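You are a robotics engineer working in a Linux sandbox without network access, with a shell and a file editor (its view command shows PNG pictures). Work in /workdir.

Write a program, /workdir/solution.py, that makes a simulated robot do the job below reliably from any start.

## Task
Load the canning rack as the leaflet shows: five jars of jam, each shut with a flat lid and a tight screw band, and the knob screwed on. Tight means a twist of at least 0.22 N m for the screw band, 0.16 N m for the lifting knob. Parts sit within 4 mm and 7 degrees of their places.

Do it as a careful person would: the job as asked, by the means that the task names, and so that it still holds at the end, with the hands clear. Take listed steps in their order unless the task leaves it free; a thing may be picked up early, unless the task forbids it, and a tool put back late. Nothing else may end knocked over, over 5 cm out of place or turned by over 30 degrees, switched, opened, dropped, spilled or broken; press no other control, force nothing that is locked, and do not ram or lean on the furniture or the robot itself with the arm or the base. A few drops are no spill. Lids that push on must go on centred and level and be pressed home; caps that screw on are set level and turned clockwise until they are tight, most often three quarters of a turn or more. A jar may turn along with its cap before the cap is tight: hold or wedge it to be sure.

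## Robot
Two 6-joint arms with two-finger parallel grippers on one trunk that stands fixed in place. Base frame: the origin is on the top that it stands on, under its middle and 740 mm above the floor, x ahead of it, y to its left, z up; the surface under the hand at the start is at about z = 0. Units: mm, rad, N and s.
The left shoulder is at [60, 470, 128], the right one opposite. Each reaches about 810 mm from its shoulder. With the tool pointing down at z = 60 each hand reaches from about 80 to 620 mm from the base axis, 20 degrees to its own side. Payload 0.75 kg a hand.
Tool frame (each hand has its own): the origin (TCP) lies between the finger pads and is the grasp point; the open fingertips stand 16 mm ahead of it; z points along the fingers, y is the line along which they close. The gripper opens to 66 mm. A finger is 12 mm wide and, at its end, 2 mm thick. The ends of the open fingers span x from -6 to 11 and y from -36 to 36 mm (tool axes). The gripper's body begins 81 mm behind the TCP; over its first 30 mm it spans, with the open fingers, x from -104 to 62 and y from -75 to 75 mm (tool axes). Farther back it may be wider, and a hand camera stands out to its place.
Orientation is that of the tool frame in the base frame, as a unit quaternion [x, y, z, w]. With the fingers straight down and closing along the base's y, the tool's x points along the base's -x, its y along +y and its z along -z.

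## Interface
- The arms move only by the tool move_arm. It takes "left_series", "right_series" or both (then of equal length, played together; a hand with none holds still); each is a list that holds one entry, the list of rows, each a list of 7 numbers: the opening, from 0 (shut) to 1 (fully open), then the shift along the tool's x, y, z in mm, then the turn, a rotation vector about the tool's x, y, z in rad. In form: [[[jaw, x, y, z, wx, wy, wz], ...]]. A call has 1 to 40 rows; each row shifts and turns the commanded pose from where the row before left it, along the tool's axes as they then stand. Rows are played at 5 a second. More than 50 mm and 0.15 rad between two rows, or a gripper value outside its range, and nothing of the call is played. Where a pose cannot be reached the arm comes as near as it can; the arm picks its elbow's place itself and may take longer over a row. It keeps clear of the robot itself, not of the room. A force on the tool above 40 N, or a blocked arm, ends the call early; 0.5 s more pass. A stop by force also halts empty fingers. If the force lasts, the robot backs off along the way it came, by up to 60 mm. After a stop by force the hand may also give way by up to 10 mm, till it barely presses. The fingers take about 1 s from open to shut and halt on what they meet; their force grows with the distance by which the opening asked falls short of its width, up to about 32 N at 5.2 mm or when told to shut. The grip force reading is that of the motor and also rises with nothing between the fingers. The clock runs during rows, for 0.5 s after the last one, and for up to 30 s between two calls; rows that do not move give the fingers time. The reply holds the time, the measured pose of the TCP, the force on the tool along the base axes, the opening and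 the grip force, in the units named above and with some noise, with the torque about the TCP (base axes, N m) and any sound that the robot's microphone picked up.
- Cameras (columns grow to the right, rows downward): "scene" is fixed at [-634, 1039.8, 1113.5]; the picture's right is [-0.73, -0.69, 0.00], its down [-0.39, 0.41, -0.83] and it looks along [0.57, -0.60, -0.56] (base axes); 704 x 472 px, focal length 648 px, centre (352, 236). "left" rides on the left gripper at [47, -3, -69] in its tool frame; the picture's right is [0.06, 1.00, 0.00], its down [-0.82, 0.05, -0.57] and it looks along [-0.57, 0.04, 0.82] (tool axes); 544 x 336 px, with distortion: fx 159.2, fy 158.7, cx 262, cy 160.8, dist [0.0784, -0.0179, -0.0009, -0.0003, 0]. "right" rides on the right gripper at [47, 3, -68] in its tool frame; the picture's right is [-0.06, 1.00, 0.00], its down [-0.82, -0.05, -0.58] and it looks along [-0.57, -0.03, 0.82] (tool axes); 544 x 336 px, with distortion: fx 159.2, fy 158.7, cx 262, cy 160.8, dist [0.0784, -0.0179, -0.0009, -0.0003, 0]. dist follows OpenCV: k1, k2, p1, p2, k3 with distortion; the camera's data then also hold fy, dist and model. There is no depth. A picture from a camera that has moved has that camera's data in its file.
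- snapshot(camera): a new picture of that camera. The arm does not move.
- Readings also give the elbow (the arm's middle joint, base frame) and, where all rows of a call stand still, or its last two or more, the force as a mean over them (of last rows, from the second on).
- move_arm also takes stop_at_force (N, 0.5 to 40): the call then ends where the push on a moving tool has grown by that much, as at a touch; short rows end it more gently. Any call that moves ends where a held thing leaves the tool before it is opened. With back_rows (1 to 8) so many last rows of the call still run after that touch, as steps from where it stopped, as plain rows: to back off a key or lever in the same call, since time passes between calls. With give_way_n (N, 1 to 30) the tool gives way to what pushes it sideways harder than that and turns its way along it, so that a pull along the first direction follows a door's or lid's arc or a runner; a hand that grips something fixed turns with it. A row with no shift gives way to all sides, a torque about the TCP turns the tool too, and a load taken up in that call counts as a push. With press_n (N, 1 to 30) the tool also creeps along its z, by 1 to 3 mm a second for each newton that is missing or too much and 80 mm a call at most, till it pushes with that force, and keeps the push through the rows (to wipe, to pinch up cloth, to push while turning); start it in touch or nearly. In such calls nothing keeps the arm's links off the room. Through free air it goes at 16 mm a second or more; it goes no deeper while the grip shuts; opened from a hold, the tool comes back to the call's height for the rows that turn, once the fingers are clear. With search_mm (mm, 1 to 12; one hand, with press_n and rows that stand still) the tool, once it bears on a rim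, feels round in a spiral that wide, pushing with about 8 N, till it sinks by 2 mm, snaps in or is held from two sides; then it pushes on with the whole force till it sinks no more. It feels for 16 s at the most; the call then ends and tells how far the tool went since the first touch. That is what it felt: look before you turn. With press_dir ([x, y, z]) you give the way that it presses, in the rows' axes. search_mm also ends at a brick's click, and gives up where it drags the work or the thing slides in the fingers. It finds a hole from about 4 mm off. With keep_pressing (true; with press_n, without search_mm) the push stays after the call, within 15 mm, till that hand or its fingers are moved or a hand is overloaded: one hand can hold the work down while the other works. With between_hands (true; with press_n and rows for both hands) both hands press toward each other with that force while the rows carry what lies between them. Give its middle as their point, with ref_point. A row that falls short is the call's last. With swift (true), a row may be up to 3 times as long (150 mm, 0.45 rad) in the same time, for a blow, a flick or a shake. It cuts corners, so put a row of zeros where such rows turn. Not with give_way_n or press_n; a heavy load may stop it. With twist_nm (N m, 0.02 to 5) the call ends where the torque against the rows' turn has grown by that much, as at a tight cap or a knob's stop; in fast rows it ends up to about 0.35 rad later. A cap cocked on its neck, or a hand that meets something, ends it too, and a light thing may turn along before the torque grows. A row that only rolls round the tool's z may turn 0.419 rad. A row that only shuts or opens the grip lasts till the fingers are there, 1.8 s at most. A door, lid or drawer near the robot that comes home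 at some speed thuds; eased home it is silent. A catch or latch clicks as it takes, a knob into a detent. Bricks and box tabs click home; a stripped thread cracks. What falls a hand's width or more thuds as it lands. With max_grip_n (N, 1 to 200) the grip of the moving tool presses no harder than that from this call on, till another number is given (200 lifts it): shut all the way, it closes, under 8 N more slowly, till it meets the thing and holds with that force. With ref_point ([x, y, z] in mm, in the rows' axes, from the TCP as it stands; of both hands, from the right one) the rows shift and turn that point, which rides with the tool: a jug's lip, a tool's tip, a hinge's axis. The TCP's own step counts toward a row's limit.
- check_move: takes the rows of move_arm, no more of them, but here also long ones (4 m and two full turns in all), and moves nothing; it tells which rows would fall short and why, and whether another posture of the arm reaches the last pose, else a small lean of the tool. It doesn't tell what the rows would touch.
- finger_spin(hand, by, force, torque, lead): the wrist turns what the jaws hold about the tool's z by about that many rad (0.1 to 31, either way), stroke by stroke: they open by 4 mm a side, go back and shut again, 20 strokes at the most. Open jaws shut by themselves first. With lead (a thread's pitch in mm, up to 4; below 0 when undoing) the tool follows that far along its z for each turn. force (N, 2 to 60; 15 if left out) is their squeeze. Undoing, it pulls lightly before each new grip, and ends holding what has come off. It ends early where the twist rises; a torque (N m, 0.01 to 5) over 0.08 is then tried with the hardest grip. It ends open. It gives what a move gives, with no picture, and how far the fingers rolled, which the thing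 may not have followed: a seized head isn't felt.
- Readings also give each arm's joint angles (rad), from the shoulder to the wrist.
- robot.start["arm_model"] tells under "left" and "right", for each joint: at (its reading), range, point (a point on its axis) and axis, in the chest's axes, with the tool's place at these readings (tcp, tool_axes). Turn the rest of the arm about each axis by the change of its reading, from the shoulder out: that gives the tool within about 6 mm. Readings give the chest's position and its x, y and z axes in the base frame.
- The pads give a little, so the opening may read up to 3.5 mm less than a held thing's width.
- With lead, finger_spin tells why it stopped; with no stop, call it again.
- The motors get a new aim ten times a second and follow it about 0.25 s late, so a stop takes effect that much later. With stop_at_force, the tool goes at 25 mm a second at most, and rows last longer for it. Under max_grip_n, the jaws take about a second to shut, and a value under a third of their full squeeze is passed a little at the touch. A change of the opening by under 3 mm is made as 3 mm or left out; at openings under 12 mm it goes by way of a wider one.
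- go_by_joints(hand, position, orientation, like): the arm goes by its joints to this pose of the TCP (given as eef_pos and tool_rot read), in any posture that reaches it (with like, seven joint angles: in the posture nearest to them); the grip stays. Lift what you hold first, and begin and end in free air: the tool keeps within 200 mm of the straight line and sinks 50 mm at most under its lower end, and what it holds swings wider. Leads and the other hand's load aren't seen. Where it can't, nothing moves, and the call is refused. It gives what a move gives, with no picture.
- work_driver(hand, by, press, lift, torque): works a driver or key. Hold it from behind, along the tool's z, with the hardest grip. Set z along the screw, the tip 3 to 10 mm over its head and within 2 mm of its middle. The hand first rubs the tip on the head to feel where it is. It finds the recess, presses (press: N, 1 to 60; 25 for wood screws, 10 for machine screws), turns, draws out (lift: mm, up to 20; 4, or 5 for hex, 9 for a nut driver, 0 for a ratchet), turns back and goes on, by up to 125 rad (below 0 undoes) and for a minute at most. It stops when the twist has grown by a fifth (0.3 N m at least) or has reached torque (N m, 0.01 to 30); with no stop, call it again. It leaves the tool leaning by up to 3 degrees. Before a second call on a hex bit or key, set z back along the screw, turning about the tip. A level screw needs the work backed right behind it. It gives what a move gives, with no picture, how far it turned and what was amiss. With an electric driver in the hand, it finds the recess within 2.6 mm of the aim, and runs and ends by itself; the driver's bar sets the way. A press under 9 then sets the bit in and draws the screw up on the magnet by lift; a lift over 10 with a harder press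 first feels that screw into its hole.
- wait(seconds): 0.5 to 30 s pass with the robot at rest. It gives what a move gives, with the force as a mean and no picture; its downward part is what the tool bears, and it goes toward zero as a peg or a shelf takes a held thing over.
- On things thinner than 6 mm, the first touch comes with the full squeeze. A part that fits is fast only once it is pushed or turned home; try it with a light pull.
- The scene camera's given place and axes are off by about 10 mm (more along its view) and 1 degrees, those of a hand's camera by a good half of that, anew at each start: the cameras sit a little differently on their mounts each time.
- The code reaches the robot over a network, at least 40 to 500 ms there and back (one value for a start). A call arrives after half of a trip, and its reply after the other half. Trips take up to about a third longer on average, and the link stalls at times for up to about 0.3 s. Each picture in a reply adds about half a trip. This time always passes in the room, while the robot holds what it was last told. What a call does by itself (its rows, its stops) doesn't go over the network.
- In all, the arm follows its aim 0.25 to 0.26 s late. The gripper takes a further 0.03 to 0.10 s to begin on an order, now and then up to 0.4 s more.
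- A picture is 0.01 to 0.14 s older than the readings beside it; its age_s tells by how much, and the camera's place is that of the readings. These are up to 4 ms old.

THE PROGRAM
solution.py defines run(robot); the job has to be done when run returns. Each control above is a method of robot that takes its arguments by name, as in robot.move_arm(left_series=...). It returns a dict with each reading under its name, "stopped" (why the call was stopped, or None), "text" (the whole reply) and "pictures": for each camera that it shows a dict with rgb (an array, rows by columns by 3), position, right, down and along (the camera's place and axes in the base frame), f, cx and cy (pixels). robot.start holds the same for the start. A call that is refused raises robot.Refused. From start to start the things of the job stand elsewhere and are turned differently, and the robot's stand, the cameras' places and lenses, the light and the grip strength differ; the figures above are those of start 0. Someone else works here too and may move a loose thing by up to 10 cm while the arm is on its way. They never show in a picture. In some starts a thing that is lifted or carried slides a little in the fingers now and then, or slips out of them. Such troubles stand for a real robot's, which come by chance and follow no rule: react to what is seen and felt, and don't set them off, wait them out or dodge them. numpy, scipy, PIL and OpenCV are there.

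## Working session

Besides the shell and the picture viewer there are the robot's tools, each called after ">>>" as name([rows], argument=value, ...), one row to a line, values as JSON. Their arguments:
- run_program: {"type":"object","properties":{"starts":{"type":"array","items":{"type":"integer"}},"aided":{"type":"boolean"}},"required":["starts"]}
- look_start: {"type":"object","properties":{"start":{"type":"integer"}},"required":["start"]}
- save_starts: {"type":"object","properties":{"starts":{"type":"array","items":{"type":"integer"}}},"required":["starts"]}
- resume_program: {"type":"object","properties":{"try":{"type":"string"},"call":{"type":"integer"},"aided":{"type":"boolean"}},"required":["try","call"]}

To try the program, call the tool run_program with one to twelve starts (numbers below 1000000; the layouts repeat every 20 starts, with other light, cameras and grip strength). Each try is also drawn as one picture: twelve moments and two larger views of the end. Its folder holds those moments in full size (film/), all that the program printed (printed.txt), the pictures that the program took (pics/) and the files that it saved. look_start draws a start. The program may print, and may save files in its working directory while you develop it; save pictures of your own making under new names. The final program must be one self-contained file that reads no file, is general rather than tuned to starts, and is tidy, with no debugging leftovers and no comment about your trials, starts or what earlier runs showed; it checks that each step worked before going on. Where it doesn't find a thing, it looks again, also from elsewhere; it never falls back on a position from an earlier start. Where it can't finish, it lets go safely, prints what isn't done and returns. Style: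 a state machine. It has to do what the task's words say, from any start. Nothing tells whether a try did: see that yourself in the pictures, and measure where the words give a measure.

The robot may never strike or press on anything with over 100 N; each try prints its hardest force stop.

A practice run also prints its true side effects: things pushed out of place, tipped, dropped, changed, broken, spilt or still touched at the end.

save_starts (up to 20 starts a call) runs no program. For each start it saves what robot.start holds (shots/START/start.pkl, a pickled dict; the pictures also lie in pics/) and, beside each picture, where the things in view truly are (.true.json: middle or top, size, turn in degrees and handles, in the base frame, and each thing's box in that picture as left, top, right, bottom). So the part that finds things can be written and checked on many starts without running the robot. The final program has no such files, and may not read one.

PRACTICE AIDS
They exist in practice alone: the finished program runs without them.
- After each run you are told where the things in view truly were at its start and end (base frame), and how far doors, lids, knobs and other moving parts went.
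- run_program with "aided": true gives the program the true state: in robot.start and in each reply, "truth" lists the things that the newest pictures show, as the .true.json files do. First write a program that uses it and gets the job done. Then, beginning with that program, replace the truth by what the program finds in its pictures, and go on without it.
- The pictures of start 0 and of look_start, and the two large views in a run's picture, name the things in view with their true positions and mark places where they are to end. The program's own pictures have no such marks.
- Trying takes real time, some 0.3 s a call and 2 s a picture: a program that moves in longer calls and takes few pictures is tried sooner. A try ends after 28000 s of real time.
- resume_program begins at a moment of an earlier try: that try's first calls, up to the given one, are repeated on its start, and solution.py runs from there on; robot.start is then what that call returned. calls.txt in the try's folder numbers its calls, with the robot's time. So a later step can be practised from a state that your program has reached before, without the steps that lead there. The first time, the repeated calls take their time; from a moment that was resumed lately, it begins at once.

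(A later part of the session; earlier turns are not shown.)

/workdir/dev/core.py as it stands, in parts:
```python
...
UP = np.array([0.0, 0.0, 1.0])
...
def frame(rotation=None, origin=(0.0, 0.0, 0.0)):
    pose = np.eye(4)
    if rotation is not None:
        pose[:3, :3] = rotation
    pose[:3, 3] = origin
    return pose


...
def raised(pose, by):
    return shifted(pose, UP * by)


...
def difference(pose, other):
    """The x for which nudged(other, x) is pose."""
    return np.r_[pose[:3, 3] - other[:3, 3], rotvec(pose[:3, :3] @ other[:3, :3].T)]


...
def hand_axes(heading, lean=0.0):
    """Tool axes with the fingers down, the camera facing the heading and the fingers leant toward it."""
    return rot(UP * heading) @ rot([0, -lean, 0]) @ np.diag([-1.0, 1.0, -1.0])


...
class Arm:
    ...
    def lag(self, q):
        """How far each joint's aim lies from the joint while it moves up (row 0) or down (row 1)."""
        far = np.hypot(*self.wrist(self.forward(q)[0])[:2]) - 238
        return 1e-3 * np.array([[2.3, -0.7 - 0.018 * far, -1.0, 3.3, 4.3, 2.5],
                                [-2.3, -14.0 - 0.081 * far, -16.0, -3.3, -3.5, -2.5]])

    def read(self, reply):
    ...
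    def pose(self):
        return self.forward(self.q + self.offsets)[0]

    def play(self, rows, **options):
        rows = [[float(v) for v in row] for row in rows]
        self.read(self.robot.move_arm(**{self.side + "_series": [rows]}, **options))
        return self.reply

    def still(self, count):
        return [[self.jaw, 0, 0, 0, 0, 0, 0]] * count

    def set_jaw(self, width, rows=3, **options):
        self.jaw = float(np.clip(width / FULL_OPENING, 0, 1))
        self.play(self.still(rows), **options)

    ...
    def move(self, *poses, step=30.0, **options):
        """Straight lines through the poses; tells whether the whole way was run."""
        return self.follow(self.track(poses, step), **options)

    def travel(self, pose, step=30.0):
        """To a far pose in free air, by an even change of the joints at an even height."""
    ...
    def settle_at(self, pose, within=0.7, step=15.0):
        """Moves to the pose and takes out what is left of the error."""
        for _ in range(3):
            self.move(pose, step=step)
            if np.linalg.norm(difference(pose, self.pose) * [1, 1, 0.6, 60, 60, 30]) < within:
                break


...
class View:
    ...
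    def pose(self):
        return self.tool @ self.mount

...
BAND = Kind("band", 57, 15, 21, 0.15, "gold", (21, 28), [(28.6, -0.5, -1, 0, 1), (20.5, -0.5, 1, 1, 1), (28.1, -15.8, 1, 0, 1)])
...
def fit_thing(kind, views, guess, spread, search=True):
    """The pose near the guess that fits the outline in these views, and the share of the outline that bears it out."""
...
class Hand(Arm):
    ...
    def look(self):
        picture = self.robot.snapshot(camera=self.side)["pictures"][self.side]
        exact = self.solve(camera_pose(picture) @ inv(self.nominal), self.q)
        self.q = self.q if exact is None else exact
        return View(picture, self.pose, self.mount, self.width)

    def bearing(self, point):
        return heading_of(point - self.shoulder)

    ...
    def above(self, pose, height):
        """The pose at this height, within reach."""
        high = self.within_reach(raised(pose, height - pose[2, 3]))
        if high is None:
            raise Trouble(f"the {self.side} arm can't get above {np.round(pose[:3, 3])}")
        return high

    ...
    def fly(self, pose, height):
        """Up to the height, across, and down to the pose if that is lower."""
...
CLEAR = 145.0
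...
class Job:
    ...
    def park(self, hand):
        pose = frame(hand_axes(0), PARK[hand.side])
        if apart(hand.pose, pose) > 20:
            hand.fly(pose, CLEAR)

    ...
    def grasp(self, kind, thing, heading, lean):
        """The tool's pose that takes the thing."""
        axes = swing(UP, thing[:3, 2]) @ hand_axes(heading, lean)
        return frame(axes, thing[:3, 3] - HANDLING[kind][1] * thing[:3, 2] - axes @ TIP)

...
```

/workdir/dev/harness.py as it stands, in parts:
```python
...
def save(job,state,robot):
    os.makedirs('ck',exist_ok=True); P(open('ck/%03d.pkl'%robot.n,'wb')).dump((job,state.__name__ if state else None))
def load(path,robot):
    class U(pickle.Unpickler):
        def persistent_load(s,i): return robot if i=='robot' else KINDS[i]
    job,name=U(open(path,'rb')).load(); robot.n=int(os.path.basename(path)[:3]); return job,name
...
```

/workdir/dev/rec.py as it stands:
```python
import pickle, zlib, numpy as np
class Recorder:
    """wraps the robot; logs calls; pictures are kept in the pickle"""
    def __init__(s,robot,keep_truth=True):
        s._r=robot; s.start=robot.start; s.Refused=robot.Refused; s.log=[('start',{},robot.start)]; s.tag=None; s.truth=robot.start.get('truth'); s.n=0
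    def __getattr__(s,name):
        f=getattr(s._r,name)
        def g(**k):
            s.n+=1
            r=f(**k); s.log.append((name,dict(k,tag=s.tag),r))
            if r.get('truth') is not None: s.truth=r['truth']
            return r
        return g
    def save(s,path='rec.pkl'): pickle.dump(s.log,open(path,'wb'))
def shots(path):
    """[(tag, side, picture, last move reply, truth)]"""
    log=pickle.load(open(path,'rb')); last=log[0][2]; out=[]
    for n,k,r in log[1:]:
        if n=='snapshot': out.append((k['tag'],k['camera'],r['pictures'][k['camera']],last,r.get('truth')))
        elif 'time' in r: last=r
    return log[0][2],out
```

```bash
cd /workdir/runs/010_start3; grep -v '^left_\|^chest' printed.txt
```

```text
[[-3.05 -1.82  0.03 -3.05 -1.83 -3.05]
 [ 3.05  1.22  3.11  3.05  2.2   3.05]]
 rack [207  -5  50] y-93 t0  jar [276  -8  39] y115 t0  lid [276  -8  72] y103 t0 band [276  -8  74] y57 t0
False [199.94  -6.87  -0.14]
[270.28  -6.87  83.04] [0.01 0.03 1.  ] 0.7906976744186046 [270.03 -10.35  81.19]
w 55.2 32.8 [-1.94 -3.94  2.28] -1.1872896419703227
None [-0.21 -0.2  18.85] [-0.09  2.96 -0.24]
0 0.303 None [-0.45 -2.   27.41] [-0.79, 0.53, 0.05] [-0.25  4.69 -0.49] 55.0  rack [207  -4  50] y-93 t0  jar [278  -5  39] y115 t0  lid [277  -5  72] y104 t0 band [278  -5  74] y40 t0
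1 0.300 None [-3.21 -7.83 27.93] [-0.65, 0.46, 0.04] [ 0.98  5.65 -1.59] 55.0  rack [208  -3  50] y-93 t0  jar [278  -5  39] y115 t0  lid [278  -5  72] y104 t0 band [278  -5  74] y22 t0
2 0.291 None [-3.51 -8.33 26.34] [-0.63, 0.02, 0.07] [ 2.12  5.57 -1.94] 54.9  rack [208  -3  50] y-93 t0  jar [278  -5  39] y115 t0  lid [278  -4  72] y104 t0 band [278  -5  74] y5 t0
3 0.297 None [-1.89 -6.06 30.4 ] [-0.76, 0.06, 0.08] [ 3.51  5.55 -2.67] 54.9  rack [208  -3  50] y-93 t0  jar [278  -5  39] y115 t0  lid [278  -4  72] y104 t0 band [278  -5  73] y-12 t0
4 0.302 None [-2.72 -8.96 26.5 ] [-0.69, 0.16, 0.08] [ 4.48  4.79 -3.22] 54.9  rack [208  -3  50] y-93 t0  jar [278  -5  39] y115 t0  lid [278  -4  72] y104 t0 band [278  -4  73] y-30 t0
5 0.300 None [-1.9  -7.93 30.68] [-0.59, 0.19, 0.07] [ 5.8   4.48 -5.37] 54.9  rack [208  -3  50] y-92 t0  jar [278  -4  39] y115 t0  lid [278  -4  72] y104 t0 band [278  -4  73] y-48 t0
6 0.291 None [ -7.25 -18.4   27.  ] [-0.55, -0.04, 0.13] [ 6.47  3.35 -5.77] 54.8  rack [208  -3  50] y-92 t0  jar [278  -4  39] y115 t0  lid [278  -4  72] y104 t0 band [278  -4  73] y-64 t0
7 0.307 None [-0.67 -5.9  23.9 ] [-0.91, 0.33, 0.06] [  7.09   2.98 -16.52] 53.1  rack [208  -2  50] y-92 t0  jar [278  -3  39] y115 t0  lid [278  -4  72] y104 t0 band [278  -3  73] y-82 t0
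8 0.271 None [-1.32 -7.58 28.33] [-0.62, 0.13, 0.4] [  7.3    2.29 -17.79] 52.9  rack [208  -1  50] y-92 t0  jar [277  -2  39] y106 t0  lid [277  -2  72] y95 t0 band [277  -2  72] y-99 t0
time: 567.7
right_eef_pos: [281.6, -0.7, 70.6]
right_tool_rot: [0.17, 0.985, 0.027, 0.01]
right_contact_force: [0.1, -5.4, 30.1]
right_mean force: [-1.32, -7.58, 28.33]
right_moment: [-0.62, 0.13, 0.4]
right_width: 52.9
right_finger_force: 31.6
right_joint angles: [1.131, 0.592, 0.0, 1.227, -0.003, 1.267, 1.473]
right_elbow: [151.9, -273.8, 344.0]
right joints allow a turn about the tool's z of: [1.396, -4.538]
[  7.64   2.25 -17.69]
 rack [208  -1  50] y-92 t0  lid [226 -69  72] y58 t0  jar [227 -69  39] y-96 t0 band [227 -69  74] y55 t0
False [199.94  -6.87  -0.14]
[220.41 -68.44  82.54] [0.   0.02 1.  ] 0.8222222222222222 [218.59 -74.59  81.12]
w 55.0 32.4 [ 0.4  -0.02  3.93] -1.1910138380271182
None [ 0.99  2.25 12.46] [-0.04  0.35 -1.57]
0 0.293 None [ 0.09 -0.47 14.35] [-0.7, 0.23, 0.12] [-0.44  1.88 -1.92] 54.9  rack [208  -1  50] y-92 t0  lid [227 -68  72] y58 t0  jar [227 -68  39] y-96 t0 band [227 -68  74] y38 t0
1 0.301 None [ 0.62 -0.1  13.53] [0.0, 0.16, 0.06] [ 0.25  2.08 -2.21] 54.9  rack [208  -1  50] y-92 t0  lid [227 -68  72] y58 t0  jar [227 -68  39] y-96 t0 band [227 -68  74] y21 t0
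2 0.299 None [ 2.39  4.32 15.52] [-0.39, 0.19, 0.05] [ 0.82  2.61 -2.42] 54.9  rack [208  -1  50] y-92 t0  lid [227 -68  72] y58 t0  jar [227 -67  39] y-96 t0 band [227 -67  74] y4 t0
3 0.303 None [ 1.33  1.05 16.04] [-0.44, 0.24, 0.03] [ 1.38  2.18 -2.67] 54.9  rack [208  -1  50] y-92 t0  lid [227 -68  72] y58 t0  jar [227 -67  39] y-96 t0 band [227 -67  73] y-13 t0
4 0.301 None [ 0.85 -0.88 14.6 ] [-0.48, 0.23, 0.01] [ 2.06  1.99 -2.79] 54.9  rack [208  -1  50] y-92 t0  lid [227 -67  72] y58 t0  jar [227 -67  39] y-97 t0 band [227 -67  73] y-30 t0
5 0.288 None [ 0.76  0.36 15.01] [-0.72, -0.2, 0.08] [ 2.73  1.51 -3.18] 54.9  rack [208  -1  50] y-92 t0  lid [227 -67  72] y57 t0  jar [227 -67  39] y-97 t0 band [227 -67  73] y-47 t0
6 0.300 None [ 0.96  0.59 15.82] [-0.72, -0.15, 0.08] [ 2.77  1.1  -3.24] 54.9  rack [208  -1  50] y-92 t0  lid [227 -67  72] y57 t0  jar [227 -67  39] y-98 t0 band [227 -67  73] y-64 t0
7 0.298 None [-0.14 -2.41 15.38] [-0.68, -0.11, 0.08] [ 2.87  1.   -3.6 ] 54.8  rack [208  -1  50] y-92 t0  lid [227 -67  72] y56 t0  jar [227 -66  39] y-98 t0 band [227 -67  73] y-81 t0
8 0.302 None [-0.17 -3.57 14.27] [-0.41, -0.13, 0.09] [ 2.55  0.65 -4.14] 54.8  rack [208  -1  50] y-92 t0  lid [227 -66  72] y56 t0  jar [227 -66  39] y-99 t0 band [227 -66  72] y-98 t0
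time: 602.5
right_eef_pos: [226.5, -63.4, 84.1]
right_tool_rot: [0.153, 0.988, 0.017, 0.007]
right_contact_force: [-0.6, -4.4, 14.1]
right_mean force: [-0.17, -3.57, 14.27]
right_moment: [-0.41, -0.13, 0.09]
right_width: 54.8
right_finger_force: 32.6
right_joint angles: [1.185, 0.326, 0.0, 1.616, -0.007, 1.162, 1.494]
right_elbow: [118.1, -328.1, 392.8]
right joints allow a turn about the tool's z of: [1.396, -4.538]
[ 2.94  1.16 -3.73]
```

```bash
cd /workdir; cat > solution.py <<'EOF'
import sys; sys.path.insert(0,'/workdir/dev')
from harness import *
def tr(robot,near):
    s=''
    for t in sorted(robot.truth or [],key=lambda t:t['name']):
        m=np.array(t['centre'])
        if (np.linalg.norm(m[:2]-near[:2])<25 or 'rack' in t['name']) and 'lid' not in t['name']: s+=' %s %s y%d t%d'%(t['name'][-4:],m.astype(int),t['yaw'],t['tilt'])
    return s
def run(robot):
    robot=Recorder(robot); job,name=load('/workdir/runs/008_start3/ck/371.pkl',robot)
    try:
      h=job.right; job.park(job.left); job.kind=BAND; job.lean=0
      for where,opt in (((276,-8),{}),((226,-72),{'give_way_n':2})):
        s=min(job.slots,key=lambda s:np.linalg.norm(job.rim(s,h)[:2,3]-where))
        rim=job.rim(s,h); top=raised(rim,9.5); hd=h.bearing(top[:3,3])
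        h.jaw=1.0; h.fly(h.above(job.grasp(BAND,top,hd,0),CLEAR),CLEAR); v=h.look(); print(tr(robot,top[:3,3]))
        p,q=fit_thing(BAND,[v],top,[2.5,2.5,.5,.005,.005]); print(p[:3,3],p[:3,2],q,top[:3,3])
        hd+=2.8; p[2,3]=81.5
        g=frame(hand_axes(hd),p[:3,3]+9*UP); h.travel(raised(g,40)); h.move(raised(g,20),g,step=[25,8]); h.settle_at(g)
        h.set_jaw(0,max_grip_n=200); print('w',h.width,h.reply['right_finger_force'],h.force,h.q[5])
        def step(a,press):
            q0=h.q[5]; r=h.play([[0,0,0,0,0,0,a/3]]*3+h.still(2),press_n=press,**opt); h.look()
            print(press,'%.3f'%(h.q[5]-q0),r['stopped'],h.force,r['right_moment'],h.pose[:3,3]-g[:3,3],h.width,tr(robot,top[:3,3]))
        step(0,8)
        for i in range(6): step(.5,8)
        for i in range(5): step(.25,8)
        for press in (15,20,25,30):
            step(0,press); step(.15,press); step(.15,press)
        h.set_jaw(66); h.aim=h.q+h.lag(h.q).mean(0); print(h.pose[:3,3]-g[:3,3]); 
        h.play([[1,0,0,-20,0,0,0]]*4); h.aim=h.q+h.lag(h.q)[0]
    except Exception: traceback.print_exc(file=sys.stdout)
    robot.save()
    print('\n'*3+' '*2000)
EOF
```

```text
(no output)
```

>>> resume_program(try="008_start3", call=371, aided=true)

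```text
start 3: the program ran to its end; ended at 665 s after 116 calls; force stops 1, the hardest at 43 N; side effects: none; picture: runs/011_start3/film.png
truly, at the start (base frame, mm): canning rack middle [371.0, -35.0, 50.0], turned -93.0 degrees; canning jar middle [286.0, -203.0, 41.0], turned 88.0 degrees; flat lid middle [297.0, 154.0, 19.0], turned 87.0 degrees; canning jar middle [372.0, -206.0, 41.0], turned 88.0 degrees; flat lid middle [381.0, 149.0, 19.0], turned 87.0 degrees; canning jar middle [458.0, -209.0, 41.0], turned 88.0 degrees; flat lid middle [465.0, 145.0, 19.0], turned 87.0 degrees; canning jar middle [260.0, -317.0, 41.0], turned 20.0 degrees; flat lid middle [301.0, 235.0, 19.0], turned 87.0 degrees; canning jar middle [381.0, -333.0, 41.0], turned 56.0 degrees; flat lid middle [385.0, 231.0, 19.0], turned 87.0 degrees; screw band middle [305.0, 317.0, 16.0], turned 87.0 degrees; screw band middle [389.0, 313.0, 16.0], turned 87.0 degrees; screw band middle [510.0, 274.0, 16.0], turned -118.0 degrees; screw band middle [310.0, 399.0, 16.0], turned 87.0 degrees; screw band middle [396.0, 439.0, 14.0], turned 66.0 degrees
truly, at the end (base frame, mm): canning rack middle [209.0, -1.0, 50.0], turned -92.0 degrees; canning jar middle [233.0, 64.0, 39.0], turned 123.0 degrees; flat lid middle [151.0, -40.0, 72.0], turned 62.0 degrees; canning jar middle [154.0, 40.0, 39.0], turned -37.0 degrees; flat lid middle [233.0, 63.0, 72.0], turned 68.0 degrees; canning jar middle [151.0, -41.0, 39.0], turned 77.0 degrees; flat lid middle [154.0, 39.0, 72.0], turned 94.0 degrees; canning jar middle [278.0, -5.0, 39.0], turned 91.0 degrees; flat lid middle [228.0, -66.0, 72.0], turned 39.0 degrees; canning jar middle [227.0, -66.0, 39.0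], turned -116.0 degrees; flat lid middle [279.0, -4.0, 72.0], turned 80.0 degrees; screw band middle [278.0, -5.0, 71.0], turned 111.0 degrees; screw band middle [151.0, -41.0, 74.0], turned 103.0 degrees; screw band middle [152.0, 32.0, 75.0], turned -128.0 degrees; screw band middle [227.0, -66.0, 71.0], turned 116.0 degrees; screw band middle [237.0, 59.0, 75.0], turned 76.0 degrees
pped in row 3 (right hand): the force on the tool passed its limit at 43 N (the readings are from after the stop); the commanded pose is now the measured one [-0.5 -1.4  1.6] [0.28, 0.16, -0.14] [ -2.48   3.01 -20.93] 53.5   jar [228 -66  39] y-110 t0 rack [209  -1  50] y-92 t0 band [228 -66  71] y122 t0
30 0.113 None [ -6.39 -17.45  27.21] [0.19, 0.48, 0.11] [ -2.75   3.37 -21.13] 53.5   jar [227 -66  39] y-116 t0 rack [209  -1  50] y-92 t0 band [227 -66  71] y116 t0
[ -1.57   4.17 -20.76]
```

```bash
cd /workdir/runs/011_start3; grep -v '^left_\|^chest\|^ *$' printed.txt
```

```text
  jar [276  -8  39] y115 t0 rack [207  -5  50] y-93 t0 band [276  -8  74] y57 t0
[271.84  -6.93  81.41] [-0. -0.  1.] 0.9080459770114943 [270.03 -10.35  81.19]
w 55.0 32.9 [-0.85 -2.23  4.43] -2.792735706026013
8 0.007 None [ 1.57  2.66 11.89] [-0.44, 0.17, -0.01] [-0.86  1.    0.06] 55.0   jar [277  -7  39] y114 t0 rack [207  -5  50] y-93 t0 band [277  -7  74] y57 t0
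8 0.488 None [-0.45 -1.1  10.06] [-0.5, 0.06, 0.04] [-0.79  0.58 -0.35] 55.0   jar [277  -7  39] y114 t0 rack [207  -5  50] y-93 t0 band [277  -7  74] y29 t0
8 0.504 None [ 0.47 -0.13 12.59] [-0.37, -0.03, 0.08] [-0.35  0.11 -0.81] 55.0   jar [277  -7  39] y114 t0 rack [207  -5  50] y-93 t0 band [277  -7  74] y0 t0
8 0.494 None [-1.   -3.15 11.39] [-0.66, 0.13, 0.1] [-0.47 -0.02 -1.02] 55.0   jar [277  -7  39] y114 t0 rack [207  -4  50] y-93 t0 band [277  -7  73] y-28 t0
8 0.510 None [-0.78 -2.04 14.64] [-0.53, 0.33, 0.04] [-0.74 -0.   -1.6 ] 55.0   jar [277  -6  39] y114 t0 rack [207  -4  50] y-93 t0 band [277  -6  73] y-57 t0
8 0.496 None [-2.08 -3.3  13.02] [-0.5, 0.23, 0.08] [-0.83  0.04 -1.78] 55.0   jar [277  -6  39] y114 t0 rack [207  -4  50] y-93 t0 band [277  -6  73] y-86 t0
8 0.505 None [-0.57 -1.77 13.28] [-0.52, 0.16, 0.08] [-1.26  0.2  -2.06] 55.0   jar [277  -6  39] y114 t0 rack [207  -4  50] y-93 t0 band [277  -6  72] y-115 t0
8 0.249 None [-1.87 -3.94 13.41] [-0.51, 0.19, 0.02] [-1.29  0.31 -2.33] 55.0   jar [277  -6  39] y114 t0 rack [207  -4  50] y-93 t0 band [277  -6  72] y-129 t0
8 0.239 None [-2.46 -5.09 11.03] [-0.63, 0.03, 0.05] [-1.35  0.21 -2.37] 55.0   jar [277  -6  39] y114 t0 rack [207  -4  50] y-93 t0 band [277  -6  72] y-143 t0
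8 0.255 None [-2.8  -4.49 10.85] [-0.71, -0.01, 0.06] [-1.54  0.31 -2.71] 55.0   jar [277  -6  39] y114 t0 rack [207  -4  50] y-93 t0 band [277  -6  72] y-157 t0
8 0.246 None [-2.18 -3.83 11.63] [-0.72, 0.07, 0.06] [-1.72  0.6  -2.81] 55.0   jar [277  -6  39] y114 t0 rack [207  -4  50] y-93 t0 band [277  -6  72] y-171 t0
8 0.255 None [-0.59  0.14 11.88] [-0.75, 0.16, 0.05] [-1.43  0.51 -3.2 ] 55.0   jar [277  -6  39] y114 t0 rack [207  -4  50] y-93 t0 band [277  -6  72] y174 t0
15 0.001 None [ 0.17  0.83 17.47] [-0.56, 0.11, 0.04] [-1.48  0.91 -3.62] 55.0   jar [277  -6  39] y114 t0 rack [207  -4  50] y-93 t0 band [277  -6  71] y174 t0
15 0.151 None [-0.87 -1.7  18.61] [-0.61, 0.38, 0.07] [-1.49  1.34 -3.8 ] 55.0   jar [277  -6  39] y114 t0 rack [207  -4  50] y-93 t0 band [277  -6  71] y165 t0
15 0.148 None [-0.74 -1.48 17.69] [-0.56, 0.35, 0.03] [-1.51  1.33 -4.01] 55.0   jar [277  -6  39] y114 t0 rack [207  -4  50] y-93 t0 band [277  -6  71] y157 t0
20 0.001 None [-0.31 -0.7  21.61] [-0.58, 0.41, 0.03] [-1.37  1.6  -4.26] 55.0   jar [277  -5  39] y114 t0 rack [207  -4  50] y-93 t0 band [277  -5  71] y157 t0
20 0.151 None [-2.73 -5.18 21.57] [-0.4, 0.3, 0.04] [-1.35  1.81 -4.85] 55.0   jar [278  -5  39] y114 t0 rack [207  -3  50] y-93 t0 band [278  -5  71] y148 t0
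20 0.153 None [-1.47 -4.05 24.2 ] [-0.46, 0.5, 0.02] [-1.37  2.18 -5.33] 55.0   jar [278  -5  39] y114 t0 rack [208  -3  50] y-93 t0 band [278  -5  71] y139 t0
25 0.002 None [-3.27 -6.13 24.35] [-0.62, 0.46, 0.04] [-1.74  3.14 -9.86] 55.0   jar [278  -5  39] y114 t0 rack [208  -3  50] y-93 t0 band [278  -5  71] y139 t0
25 0.147 None [-3.32 -5.65 24.56] [-0.44, 0.47, 0.02] [ -2.06   4.58 -16.42] 54.9   jar [278  -5  39] y114 t0 rack [208  -3  50] y-93 t0 band [278  -5  71] y130 t0
25 0.152 None [-4.04 -7.62 27.39] [-0.2, 0.33, 0.03] [ -2.04   5.69 -20.  ] 54.3   jar [278  -5  39] y114 t0 rack [208  -3  50] y-93 t0 band [278  -5  71] y122 t0
30 -0.001 None [-1.64 -3.03 32.68] [-0.81, 0.68, 0.09] [ -1.86   5.86 -20.29] 54.1   jar [278  -5  39] y114 t0 rack [208  -3  50] y-93 t0 band [278  -5  71] y122 t0
30 0.130 None [-4.39 -8.82 30.22] [-0.78, 0.61, 0.21] [ -1.73   6.36 -20.66] 54.1   jar [277  -4  39] y107 t0 rack [208  -3  50] y-92 t0 band [277  -4  71] y114 t0
30 0.157 None [-1.88 -1.96 26.04] [-0.49, 0.7, 0.12] [ -1.87  11.22 -31.5 ] 50.9   jar [278  -6  39] y91 t1 rack [208  -3  50] y-92 t0 band [278  -6  71] y111 t1
[ -0.49  11.53 -31.04]
  jar [228 -70  39] y-97 t0 rack [208  -3  50] y-92 t0 band [228 -70  74] y54 t0
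[223.39 -68.79  81.51] [-0. -0.  1.] 0.8 [218.59 -74.59  81.12]
w 55.5 33.2 [ 3.55  8.6  -0.81] -2.8015917623300424
8 0.003 None [2.3  6.15 7.91] [-0.5, 0.08, -0.03] [-2.92  0.15 -0.47] 55.5   jar [227 -68  39] y-97 t0 rack [208  -3  50] y-92 t0 band [227 -68  74] y54 t0
8 0.498 None [-0.5  -0.55 10.6 ] [-0.2, -0.08, 0.03] [-2.99  0.1  -0.97] 55.5   jar [227 -68  39] y-97 t0 rack [208  -3  50] y-92 t0 band [227 -68  74] y26 t1
8 0.497 None [-2.75 -6.17  9.85] [-0.4, -0.06, 0.08] [-2.92  0.1  -1.02] 55.5   jar [227 -68  39] y-97 t0 rack [208  -3  50] y-92 t0 band [227 -68  74] y-3 t1
8 0.507 None [-4.12 -9.57  8.89] [0.04, 0.18, 0.03] [-3.22  1.05 -1.82] 55.5   jar [227 -67  39] y-97 t0 rack [208  -3  50] y-92 t0 band [227 -67  73] y-31 t0
8 0.502 None [-4.36 -9.31 11.36] [0.05, 0.08, -0.02] [-2.76  1.41 -2.05] 55.5   jar [227 -67  39] y-97 t0 rack [208  -3  50] y-92 t0 band [227 -67  73] y-60 t0
8 0.495 None [-2.24 -4.82 12.34] [-0.4, 0.2, -0.02] [-2.31  1.51 -2.4 ] 55.4   jar [227 -67  39] y-97 t0 rack [208  -3  50] y-92 t0 band [227 -67  73] y-88 t0
8 0.492 None [-2.93 -6.65  9.69] [-0.33, -0.21, 0.08] [-1.64  0.96 -2.77] 55.4   jar [227 -67  39] y-97 t0 rack [208  -3  50] y-92 t0 band [227 -67  72] y-116 t0
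8 0.254 None [-1.24 -1.77 12.15] [-0.54, -0.03, 0.05] [-2.01  0.98 -3.31] 55.4   jar [227 -67  39] y-97 t0 rack [208  -3  50] y-92 t0 band [227 -67  72] y-131 t0
8 0.253 None [-1.07 -2.12 12.38] [-0.61, 0.05, 0.0] [-2.02  0.76 -3.61] 55.4   jar [227 -67  39] y-98 t0 rack [208  -2  50] y-92 t0 band [227 -67  72] y-145 t0
8 0.244 None [-0.31 -0.58 10.83] [-0.58, -0.03, 0.08] [-2.14  0.34 -3.87] 55.4   jar [227 -67  39] y-98 t0 rack [208  -2  50] y-92 t0 band [227 -67  72] y-159 t0
8 0.256 None [-2.78 -5.7  11.09] [-0.04, -0.12, 0.03] [-2.33  0.59 -4.36] 55.4   jar [227 -67  39] y-98 t0 rack [208  -2  50] y-92 t0 band [227 -67  72] y-173 t0
8 0.247 None [-3.14 -6.63  8.78] [0.02, -0.01, 0.02] [-2.56  0.55 -4.43] 55.4   jar [227 -67  39] y-98 t0 rack [208  -2  50] y-92 t0 band [227 -67  72] y173 t0
15 0.004 None [-3.23 -7.13 16.68] [0.11, -0.08, 0.03] [-2.54  0.9  -4.95] 55.4   jar [227 -67  39] y-98 t0 rack [208  -2  50] y-92 t0 band [227 -67  71] y173 t0
15 0.148 None [-1.94 -3.18 20.26] [-0.13, 0.07, 0.05] [-2.55  0.72 -5.01] 55.2   jar [227 -67  39] y-98 t0 rack [208  -2  50] y-92 t0 band [227 -67  71] y164 t0
15 0.148 None [-1.8  -4.82 18.46] [-0.49, 0.24, 0.01] [-2.34  0.9  -5.1 ] 55.2   jar [227 -67  39] y-98 t0 rack [208  -2  50] y-92 t0 band [227 -67  71] y156 t0
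20 0.002 None [-3.06 -6.85 22.37] [-0.62, 0.33, 0.0] [-2.25  1.1  -5.31] 55.2   jar [227 -67  39] y-98 t0 rack [208  -2  50] y-92 t0 band [227 -67  71] y156 t0
20 0.151 None [ -4.73 -12.1   19.77] [-0.06, 0.13, 0.03] [-2.56  1.14 -5.51] 55.2   jar [227 -67  39] y-98 t0 rack [208  -2  50] y-92 t0 band [227 -67  71] y147 t0
20 0.146 None [-3.61 -8.76 19.48] [0.05, 0.17, 0.07] [-2.46  0.96 -7.16] 55.0   jar [227 -67  39] y-98 t0 rack [208  -2  50] y-92 t0 band [227 -67  71] y140 t0
25 0.009 None [-3.66 -7.77 25.83] [-0.6, 0.28, 0.01] [ -2.89   1.42 -10.42] 55.0   jar [227 -67  39] y-98 t0 rack [208  -2  50] y-92 t0 band [227 -67  71] y140 t0
25 0.144 None [-2.36 -4.23 24.27] [-0.69, 0.66, 0.02] [ -3.26   2.46 -21.04] 53.5   jar [227 -66  39] y-98 t0 rack [209  -2  50] y-92 t0 band [227 -66  71] y133 t0
25 0.128 None [ -4.47 -10.55  28.59] [-0.58, 0.22, 0.19] [ -2.93   2.63 -21.16] 53.5   jar [228 -66  39] y-106 t0 rack [209  -2  50] y-92 t0 band [228 -66  71] y125 t0
30 0.006 None [-3.56 -8.3  31.42] [0.26, -0.21, 0.03] [ -2.49   2.97 -21.42] 53.5   jar [228 -66  39] y-106 t0 rack [209  -2  50] y-92 t0 band [228 -66  71] y125 t0
30 0.054 stopped in row 3 (right hand): the force on the tool passed its limit at 43 N (the readings are from after the stop); the commanded pose is now the measured one [-0.5 -1.4  1.6] [0.28, 0.16, -0.14] [ -2.48   3.01 -20.93] 53.5   jar [228 -66  39] y-110 t0 rack [209  -1  50] y-92 t0 band [228 -66  71] y122 t0
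30 0.113 None [ -6.39 -17.45  27.21] [0.19, 0.48, 0.11] [ -2.75   3.37 -21.13] 53.5   jar [227 -66  39] y-116 t0 rack [209  -1  50] y-92 t0 band [227 -66  71] y116 t0
[ -1.57   4.17 -20.76]
```

```bash
cd /workdir
cat > dev/exp.py <<'EOF'
from harness import *
def tr(robot,near):
    s=''; y={}
    for t in sorted(robot.truth or [],key=lambda t:t['name']):
        m=np.array(t['centre'])
        if (np.linalg.norm(m[:2]-near[:2])<25 or 'rack' in t['name']) and 'lid' not in t['name']: s+=' %s %s y%d t%d'%(t['name'][-4:],m.astype(int),t['yaw'],t['tilt']); y[t['name'][-3:]]=t['yaw']
    return s+(' rel %d'%((y['jar']-y['and'])%360) if 'jar' in y and 'and' in y else '')
def end(robot):
    robot.save(); print('\n'*3+' '*2000)
EOF
cat > solution.py <<'EOF'
import sys; sys.path.insert(0,'/workdir/dev')
from exp import *
def run(robot):
    robot=Recorder(robot); job,name=load('/workdir/runs/008_start3/ck/371.pkl',robot)
    try:
      h=job.right; job.park(job.left); job.kind=BAND; job.lean=0
      for where,opt in (((276,-8),{}),):
        s=min(job.slots,key=lambda s:np.linalg.norm(job.rim(s,h)[:2,3]-where))
        rim=job.rim(s,h); top=raised(rim,9.5); hd=h.bearing(top[:3,3])
        h.jaw=1.0; h.fly(h.above(job.grasp(BAND,top,hd,0),CLEAR),CLEAR); v=h.look(); print(tr(robot,top[:3,3]))
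        p,q=fit_thing(BAND,[v],top,[2.5,2.5,.5,.005,.005]); print(p[:3,3],p[:3,2],q,top[:3,3])
        hd+=2.8; p[2,3]=81.5
        g=frame(hand_axes(hd),p[:3,3]+9*UP); h.travel(raised(g,40)); h.move(raised(g,20),g,step=[25,8]); h.settle_at(g)
        def step(a,press,n=3,still=2,**o):
            q0=h.q[5]; r=h.play([[0,0,0,0,0,0,a/n]]*n+h.still(still),press_n=press,**o); h.look()
            print(press,o,'%.3f'%(h.q[5]-q0),(r['stopped'] or '')[:60],h.force,r['right_moment'],h.pose[:3,3]-g[:3,3],h.width,tr(robot,top[:3,3]))
        h.set_jaw(0,max_grip_n=200); print('w',h.width,h.reply['right_finger_force'],h.force,h.q[5])
        step(0,8); step(5.4,8,18)
        h.set_jaw(66); print(h.pose[:3,3]-g[:3,3]); h.play([[1,0,0,0,0,0,-.4]]*13+h.still(1)); print(h.pose[:3,3]-g[:3,3])
        h.set_jaw(0); step(0,8)
        for i in range(12): step(.3,8)
        print('CK',robot.n); save(job,job.plan,robot)
        for press in (8,14,18):
            step(0,press); step(.3,press,3,0,twist_nm=.2)
            print(h.reply['stopped'])
    except Exception: traceback.print_exc(file=sys.stdout)
    end(robot)
EOF
```

```text
(no output)
```

>>> resume_program(try="008_start3", call=371, aided=true)

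```text
start 3: the program ran to its end; ended at 599 s after 53 calls; force stops 0; side effects: jam band0 is still touched; jam jar3 is still touched; picture: runs/012_start3/film.png
truly, at the start (base frame, mm): canning rack middle [371.0, -35.0, 50.0], turned -93.0 degrees; canning jar middle [286.0, -203.0, 41.0], turned 88.0 degrees; flat lid middle [297.0, 154.0, 19.0], turned 87.0 degrees; canning jar middle [372.0, -206.0, 41.0], turned 88.0 degrees; flat lid middle [381.0, 149.0, 19.0], turned 87.0 degrees; canning jar middle [458.0, -209.0, 41.0], turned 88.0 degrees; flat lid middle [465.0, 145.0, 19.0], turned 87.0 degrees; canning jar middle [260.0, -317.0, 41.0], turned 20.0 degrees; flat lid middle [301.0, 235.0, 19.0], turned 87.0 degrees; canning jar middle [381.0, -333.0, 41.0], turned 56.0 degrees; flat lid middle [385.0, 231.0, 19.0], turned 87.0 degrees; screw band middle [305.0, 317.0, 16.0], turned 87.0 degrees; screw band middle [389.0, 313.0, 16.0], turned 87.0 degrees; screw band middle [510.0, 274.0, 16.0], turned -118.0 degrees; screw band middle [310.0, 399.0, 16.0], turned 87.0 degrees; screw band middle [396.0, 439.0, 14.0], turned 66.0 degrees
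truly, at the end (base frame, mm): canning rack middle [209.0, -1.0, 50.0], turned -92.0 degrees; canning jar middle [233.0, 64.0, 39.0], turned 123.0 degrees; flat lid middle [151.0, -42.0, 72.0], turned 62.0 degrees; canning jar middle [154.0, 40.0, 39.0], turned -36.0 degrees; flat lid middle [233.0, 64.0, 72.0], turned 68.0 degrees; canning jar middle [151.0, -42.0, 39.0], turned 77.0 degrees; flat lid middle [154.0, 39.0, 72.0], turned 94.0 degrees; canning jar middle [278.0, -2.0, 39.0], turned 5.0 degrees; flat lid middle [229.0, -68.0, 72.0], turned 58.0 degrees; canning jar middle [229.0, -68.0, 39.0], turned -97.0 degrees; flat lid middle [278.0, -2.0, 72.0], turned -6.0 degrees; screw band middle [278.0, -2.0, 69.0], turned -145.0 degrees; screw band middle [151.0, -42.0, 74.0], turned 103.0 degrees; screw band middle [152.0, 33.0, 75.0], turned -128.0 degrees; screw band middle [229.0, -68.0, 74.0], turned 54.0 degrees; screw band middle [236.0, 60.0, 75.0], turned 77.0 degrees
6, 0.38, 0.17] [ -0.32   4.41 -19.64] 54.8   jar [278  -2  39] y21 t0 rack [209  -2  50] y-92 t0 band [278  -2  69] y-129 t0 rel 150
None
18 {} 0.006  [-0.25 -0.21 20.02] [-0.94, 0.45, 0.09] [ -0.39   4.5  -19.67] 54.8   jar [278  -2  39] y21 t0 rack [209  -1  50] y-92 t0 band [278  -2  69] y-129 t0 rel 150
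18 {'twist_nm': 0.2} 0.277  [-1.5 -3.6 20.3] [-0.63, 0.23, 0.27] [ -0.39   4.28 -19.71] 54.8   jar [278  -2  39] y5 t0 rack [209  -1  50] y-92 t0 band [278  -2  69] y-145 t0 rel 150
None
```

```bash
cd /workdir/runs/012_start3; grep -v '^left_\|^chest\|^ *$' printed.txt
```

```text
  jar [276  -8  39] y115 t0 rack [207  -5  50] y-93 t0 band [276  -8  74] y57 t0 rel 58
[271.84  -6.99  81.37] [-0. -0.  1.] 0.8505747126436781 [270.03 -10.35  81.19]
w 55.0 32.8 [ 3.68  8.48 -0.72] -2.7863332550931026
8 {} 0.000  [4.17 8.91 5.77] [-0.58, 0.1, -0.03] [-0.56  1.58 -0.54] 55.0   jar [276  -7  39] y115 t0 rack [207  -5  50] y-93 t0 band [276  -7  74] y57 t0 rel 58
8 {} 5.393  [-0.56 -1.    9.99] [-0.49, 0.3, 0.1] [-0.86  3.68 -5.8 ] 55.0   jar [278  -5  39] y111 t1 rack [208  -3  50] y-92 t0 band [278  -4  71] y108 t1 rel 3
[-0.15  4.07 -5.58]
[ -0.06   2.54 -14.82]
8 {} -0.002  [-2.71 -6.03 10.36] [-0.57, 0.16, 0.0] [ -0.43   3.21 -14.81] 54.9   jar [278  -4  39] y112 t0 rack [208  -2  50] y-92 t0 band [278  -3  71] y109 t0 rel 3
8 {} 0.288  [-0.05  0.26 10.79] [-0.7, -0.04, 0.05] [ -0.17   3.22 -15.27] 54.9   jar [278  -4  39] y112 t1 rack [208  -2  50] y-92 t0 band [278  -4  71] y92 t1 rel 20
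8 {} 0.298  [ 1.12  2.49 12.57] [-0.76, -0.02, 0.09] [ -0.15   3.24 -15.53] 54.9   jar [278  -4  39] y112 t1 rack [208  -2  50] y-92 t0 band [278  -4  71] y75 t1 rel 37
8 {} 0.299  [-1.12 -2.13 12.47] [-0.82, 0.13, 0.08] [ -0.18   3.4  -15.87] 54.9   jar [278  -4  39] y111 t0 rack [208  -2  50] y-92 t0 band [278  -4  70] y58 t1 rel 53
8 {} 0.310  [-0.73 -1.5  11.65] [-0.68, 0.39, 0.02] [ -0.41   3.73 -16.22] 54.9   jar [278  -3  39] y111 t0 rack [208  -2  50] y-92 t0 band [278  -4  70] y41 t0 rel 70
8 {} 0.291  [-0.56 -1.96 12.57] [-0.65, 0.2, 0.09] [ -0.34   4.03 -16.45] 54.9   jar [278  -3  39] y111 t0 rack [208  -2  50] y-92 t0 band [278  -3  70] y24 t0 rel 87
8 {} 0.303  [-0.16 -0.4  13.64] [-0.52, 0.06, 0.1] [  0.18   4.08 -16.91] 54.9   jar [278  -3  39] y111 t0 rack [208  -2  50] y-92 t0 band [278  -3  70] y7 t0 rel 104
8 {} 0.303  [-2.72 -4.89 10.92] [-0.12, 0.0, 0.04] [  0.61   4.36 -16.91] 54.9   jar [278  -3  39] y111 t0 rack [208  -2  50] y-92 t0 band [279  -3  70] y-10 t0 rel 121
8 {} 0.301  [-1.85 -3.89 10.38] [0.26, -0.1, 0.05] [  0.94   4.01 -17.14] 54.9   jar [279  -3  39] y111 t0 rack [208  -2  50] y-92 t0 band [279  -3  69] y-27 t0 rel 138
8 {} 0.292  [-3.87 -7.32 13.  ] [-0.55, -0.11, 0.15] [  0.01   4.08 -17.62] 54.8   jar [278  -3  39] y106 t0 rack [208  -2  50] y-92 t0 band [278  -3  69] y-44 t0 rel 150
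8 {} 0.299  [-3.27 -6.61  8.9 ] [-0.3, -0.09, 0.1] [  0.58   4.49 -17.88] 54.8   jar [278  -2  39] y89 t0 rack [208  -2  50] y-92 t0 band [278  -3  69] y-61 t0 rel 150
8 {} 0.301  [-2.49 -4.99 11.95] [-0.42, 0.03, 0.12] [ -0.33   4.   -18.52] 54.8   jar [277  -3  39] y72 t0 rack [208  -2  50] y-92 t0 band [277  -3  69] y-78 t0 rel 150
8 {} 0.298  [-3.03 -6.71 10.33] [-0.47, 0.05, 0.1] [  0.83   3.53 -18.87] 54.8   jar [279  -3  39] y55 t0 rack [208  -2  50] y-92 t0 band [279  -3  69] y-95 t0 rel 150
CK 412
8 {} 0.004  [-2.8  -5.99 11.17] [-0.47, 0.1, 0.06] [  0.76   3.36 -18.67] 54.8   jar [279  -3  39] y55 t0 rack [208  -2  50] y-92 t0 band [279  -3  69] y-95 t0 rel 150
8 {'twist_nm': 0.2} 0.285  [-2.  -4.2 11.8] [0.02, 0.01, 0.18] [ -0.86   4.06 -19.43] 54.8   jar [277  -2  39] y39 t0 rack [208  -2  50] y-92 t0 band [277  -2  69] y-111 t0 rel 150
None
14 {} 0.005  [-1.95 -3.5  17.26] [-0.63, 0.09, 0.17] [ -0.78   4.08 -19.41] 54.8   jar [277  -2  39] y39 t0 rack [208  -2  50] y-92 t0 band [277  -2  69] y-111 t0 rel 150
14 {'twist_nm': 0.2} 0.304  [ 0.3  0.7 18.4] [-0.86, 0.38, 0.17] [ -0.32   4.41 -19.64] 54.8   jar [278  -2  39] y21 t0 rack [209  -2  50] y-92 t0 band [278  -2  69] y-129 t0 rel 150
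None
18 {} 0.006  [-0.25 -0.21 20.02] [-0.94, 0.45, 0.09] [ -0.39   4.5  -19.67] 54.8   jar [278  -2  39] y21 t0 rack [209  -1  50] y-92 t0 band [278  -2  69] y-129 t0 rel 150
18 {'twist_nm': 0.2} 0.277  [-1.5 -3.6 20.3] [-0.63, 0.23, 0.27] [ -0.39   4.28 -19.71] 54.8   jar [278  -2  39] y5 t0 rack [209  -1  50] y-92 t0 band [278  -2  69] y-145 t0 rel 150
None
```

```bash
cd /workdir
cat > solution.py <<'EOF'
import sys; sys.path.insert(0,'/workdir/dev')
from exp import *
def run(robot):
    robot=Recorder(robot); job,name=load('/workdir/runs/012_start3/ck/412.pkl',robot)
    try:
        h=job.right; h.read(robot.start); g=h.pose; top=g
        def step(a,press,n=3,still=2,side=(0,0),**o):
            q0=h.q[5]; r=h.play([[h.jaw,side[0]/n,side[1]/n,0,0,0,a/n]]*n+h.still(still),press_n=press,**o); h.look()
            print(press,o,'%.3f'%(h.q[5]-q0),(r['stopped'] or '')[:60],h.force,r['right_moment'],h.pose[:3,3]-g[:3,3],h.width,tr(robot,top[:3,3]))
        h.play([[0,0,0,-9,0,0,0]]+h.still(2)); h.set_jaw(66); h.aim=h.q+h.lag(h.q).mean(0)
        h.move(raised(g,50)); hd=h.bearing(g[:3,3])+1.5; h.travel(frame(hand_axes(hd),g[:3,3]+70*UP)); v=h.look()
        p,q=fit_thing(BAND,[v],frame(origin=[*g[:2,3],76.5]),[2.5,2.5,.5,.005,.005]); print(p[:3,3],q)
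        g=frame(hand_axes(hd),[*p[:2,3],76.5+16]); h.set_jaw(47); h.move(raised(g,15)); h.settle_at(raised(g,3))
        step(0,10,3,5)
        for press in (10,20,30):
            step(0,press,3,5); step(.4,press,2,0); step(.4,press,2,0,twist_nm=.22); step(-.4,press,2,0)
        step(.05,30); step(.6,30,3,0,twist_nm=.26)
        h.play([[h.jaw,0,0,-20,0,0,0]]*4+h.still(2)); h.aim=h.q+h.lag(h.q)[0]
        P=h.pose; h.play([[h.jaw,0,0,0,0,0,.0004]]*40); h.play([[h.jaw,0,0,0,0,0,.0004]]*40); print(difference(h.pose,P)*[1,1,1,1e3,1e3,1e3])
        P=h.pose; h.play([[h.jaw,0,0,-.04,0,0,0]]*40); h.play([[h.jaw,0,0,-.04,0,0,0]]*40); print(difference(h.pose,P)*[1,1,1,1e3,1e3,1e3])
    except Exception: traceback.print_exc(file=sys.stdout)
    end(robot)
EOF
```

```text
(no output)
```

>>> resume_program(try="012_start3", call=412, aided=true)

```text
start 3: the program ran to its end; ended at 665 s after 43 calls; force stops 1, the hardest at 47 N; side effects: none; picture: runs/013_start3/film.png
truly, at the start (base frame, mm): canning rack middle [371.0, -35.0, 50.0], turned -93.0 degrees; canning jar middle [286.0, -203.0, 41.0], turned 88.0 degrees; flat lid middle [297.0, 154.0, 19.0], turned 87.0 degrees; canning jar middle [372.0, -206.0, 41.0], turned 88.0 degrees; flat lid middle [381.0, 149.0, 19.0], turned 87.0 degrees; canning jar middle [458.0, -209.0, 41.0], turned 88.0 degrees; flat lid middle [465.0, 145.0, 19.0], turned 87.0 degrees; canning jar middle [260.0, -317.0, 41.0], turned 20.0 degrees; flat lid middle [301.0, 235.0, 19.0], turned 87.0 degrees; canning jar middle [381.0, -333.0, 41.0], turned 56.0 degrees; flat lid middle [385.0, 231.0, 19.0], turned 87.0 degrees; screw band middle [305.0, 317.0, 16.0], turned 87.0 degrees; screw band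 middle [389.0, 313.0, 16.0], turned 87.0 degrees; screw band middle [510.0, 274.0, 16.0], turned -118.0 degrees; screw band middle [310.0, 399.0, 16.0], turned 87.0 degrees; screw band middle [396.0, 439.0, 14.0], turned 66.0 degrees
truly, at the end (base frame, mm): canning rack middle [209.0, 11.0, 50.0], turned -90.0 degrees; canning jar middle [232.0, 78.0, 39.0], turned 125.0 degrees; flat lid middle [152.0, -31.0, 72.0], turned 64.0 degrees; canning jar middle [153.0, 51.0, 39.0], turned -35.0 degrees; flat lid middle [232.0, 77.0, 72.0], turned 70.0 degrees; canning jar middle [153.0, -30.0, 39.0], turned 79.0 degrees; flat lid middle [153.0, 50.0, 72.0], turned 96.0 degrees; canning jar middle [277.0, 13.0, 39.0], turned 43.0 degrees; flat lid middle [231.0, -55.0, 72.0], turned 60.0 degrees; canning jar middle [232.0, -55.0, 39.0], turned -95.0 degrees; flat lid middle [278.0, 13.0, 72.0], turned 30.0 degrees; screw band middle [277.0, 13.0, 69.0], turned -109.0 degrees; screw band middle [153.0, -30.0, 74.0], turned 105.0 degrees; screw band middle [152.0, 43.0, 75.0], turned -126.0 degrees; screw band middle [232.0, -55.0, 74.0], turned 56.0 degrees; screw band middle [235.0, 73.0, 75.0], turned 79.0 degrees
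l 151
30 {} 0.015  [ 2.56 -1.23 34.12] [-0.58, 0.9, 0.2] [13.15  6.57 -0.86] 46.4   jar [277  13  39] y43 t0 rack [209  11  50] y-90 t0 band [277  13  69] y-108 t0 rel 151
30 {'twist_nm': 0.26} 0.143 stopped in row 3 (right hand): the force on the tool passed  [-0.6  0.   0.9] [-0.33, 0.13, -0.01] [14.28  3.14 -0.6 ] 46.8   jar [277  13  39] y43 t0 rack [209  11  50] y-90 t0 band [277  13  69] y-109 t0 rel 152
[  0.11   1.02   6.13  13.56  -4.93 -21.62]
[-0.3   0.01  1.99  2.78 -0.51  0.03]
```

```bash
cd /workdir/runs/013_start3; grep -v '^left_\|^chest\|^ *$' printed.txt
```

```text
[270.91  -3.64  77.03] 0.735632183908046
10 {} 0.002  [ 1.64  3.74 12.37] [-0.18, 0.1, -0.02] [-0.63  1.93  0.97] 46.9   jar [278  -4  39] y55 t0 rack [208  -2  50] y-92 t0 band [278  -4  69] y-95 t0 rel 150
10 {} -0.000  [ 1.45  2.86 13.02] [-0.31, 0.16, -0.01] [-0.61  1.99  0.97] 46.9   jar [278  -4  39] y55 t0 rack [208  -2  50] y-92 t0 band [278  -4  69] y-95 t0 rel 150
10 {} 0.379  [ 4.   5.9 15.3] [-0.64, 0.3, 0.13] [4.15 0.14 0.94] 46.9   jar [278  -2  39] y47 t0 rack [208  -2  50] y-92 t0 band [278  -2  69] y-104 t0 rel 151
10 {'twist_nm': 0.22} 0.397  [ 1.9 -2.6 10.2] [0.01, 0.1, 0.13] [ 9.35 -3.52  0.96] 46.8   jar [277  -2  39] y44 t0 rack [208  -2  50] y-92 t0 band [277  -2  69] y-106 t0 rel 150
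10 {} -0.371  [ 0.7  0.4 10.3] [-0.49, 0.17, -0.04] [1.7  1.09 0.97] 47.2   jar [276  -3  40] y45 t3 rack [208  -2  50] y-92 t0 band [275  -5  70] y-105 t3 rel 150
20 {} -0.004  [ 3.12  4.89 21.72] [-0.81, 0.57, -0.04] [3.52 3.43 1.24] 46.9   jar [277  -2  39] y45 t0 rack [208  -2  50] y-92 t0 band [277  -2  69] y-105 t0 rel 150
20 {} 0.364  [ 0.1 -6.4 21.9] [-0.17, 0.42, 0.27] [ 9.94 -1.44  1.06] 47.2   jar [277  -2  39] y44 t0 rack [208  -2  50] y-92 t0 band [277  -2  69] y-107 t0 rel 151
20 {'twist_nm': 0.22} 0.401  [ -2.4 -13.4  19.1] [-0.05, 0.28, 0.29] [13.74 -4.35  0.69] 46.4   jar [277   3  39] y44 t0 rack [208   3  50] y-91 t0 band [277   3  69] y-107 t0 rel 151
20 {} -0.364  [ 0.6 -0.9 22.1] [-0.55, 0.56, -0.02] [7.16 2.95 1.09] 46.5   jar [276   2  40] y44 t2 rack [208   3  50] y-91 t0 band [275   1  70] y-107 t2 rel 151
30 {} -0.008  [ 2.74  1.5  32.37] [-0.79, 0.78, 0.06] [8.98 5.24 1.22] 46.8   jar [277   3  39] y44 t0 rack [208   3  50] y-91 t0 band [277   3  69] y-107 t0 rel 151
30 {} 0.347  [-0.4 -9.1 32.5] [-0.2, 0.77, 0.48] [12.63 -1.2  -0.93] 46.8   jar [277   3  39] y43 t0 rack [208   3  50] y-91 t0 band [277   4  69] y-108 t0 rel 151
30 {'twist_nm': 0.22} 0.406  [ -0.1 -11.2  28. ] [0.16, 0.69, 0.51] [13.85 -1.25 -1.4 ] 46.0   jar [278  13  39] y43 t0 rack [209  11  50] y-90 t0 band [278  13  69] y-108 t0 rel 151
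30 {} -0.328  [ 4.1  1.3 30.7] [-0.44, 1.0, -0.17] [12.27  5.75 -0.65] 46.4   jar [277  12  40] y43 t2 rack [209  11  50] y-90 t0 band [276  12  70] y-108 t2 rel 151
30 {} 0.015  [ 2.56 -1.23 34.12] [-0.58, 0.9, 0.2] [13.15  6.57 -0.86] 46.4   jar [277  13  39] y43 t0 rack [209  11  50] y-90 t0 band [277  13  69] y-108 t0 rel 151
30 {'twist_nm': 0.26} 0.143 stopped in row 3 (right hand): the force on the tool passed  [-0.6  0.   0.9] [-0.33, 0.13, -0.01] [14.28  3.14 -0.6 ] 46.8   jar [277  13  39] y43 t0 rack [209  11  50] y-90 t0 band [277  13  69] y-109 t0 rel 152
[  0.11   1.02   6.13  13.56  -4.93 -21.62]
[-0.3   0.01  1.99  2.78 -0.51  0.03]
```

```bash
cd /workdir
ls v | head -40; ls runs/013_start3/film; python3 - <<'EOF'
import cv2,glob
a=cv2.imread(sorted(glob.glob('/workdir/runs/013_start3/film/*'))[-1]); print(a.shape)
im=cv2.imread('/workdir/runs/008_start3/film/'+sorted(__import__('os').listdir('/workdir/runs/008_start3/film'))[7]); print(im.shape)
s=cv2.imread('/workdir/start0/pics/000_scene.png'); print(s.shape)
cv2.imwrite('/workdir/v/a.png',cv2.resize(im,None,fx=2,fy=2,interpolation=cv2.INTER_CUBIC))
EOF
```

```text
a.png
b.png
g0.png
g1.png
g2.png
g3.png
00_531s.png
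01_531s.png
02_561s.png
03_561s.png
04_590s.png
05_590s.png
06_622s.png
07_622s.png
08_656s.png
09_656s.png
10_665s.png
11_665s.png
(400, 640, 3)
(400, 640, 3)
(472, 704, 3)
```

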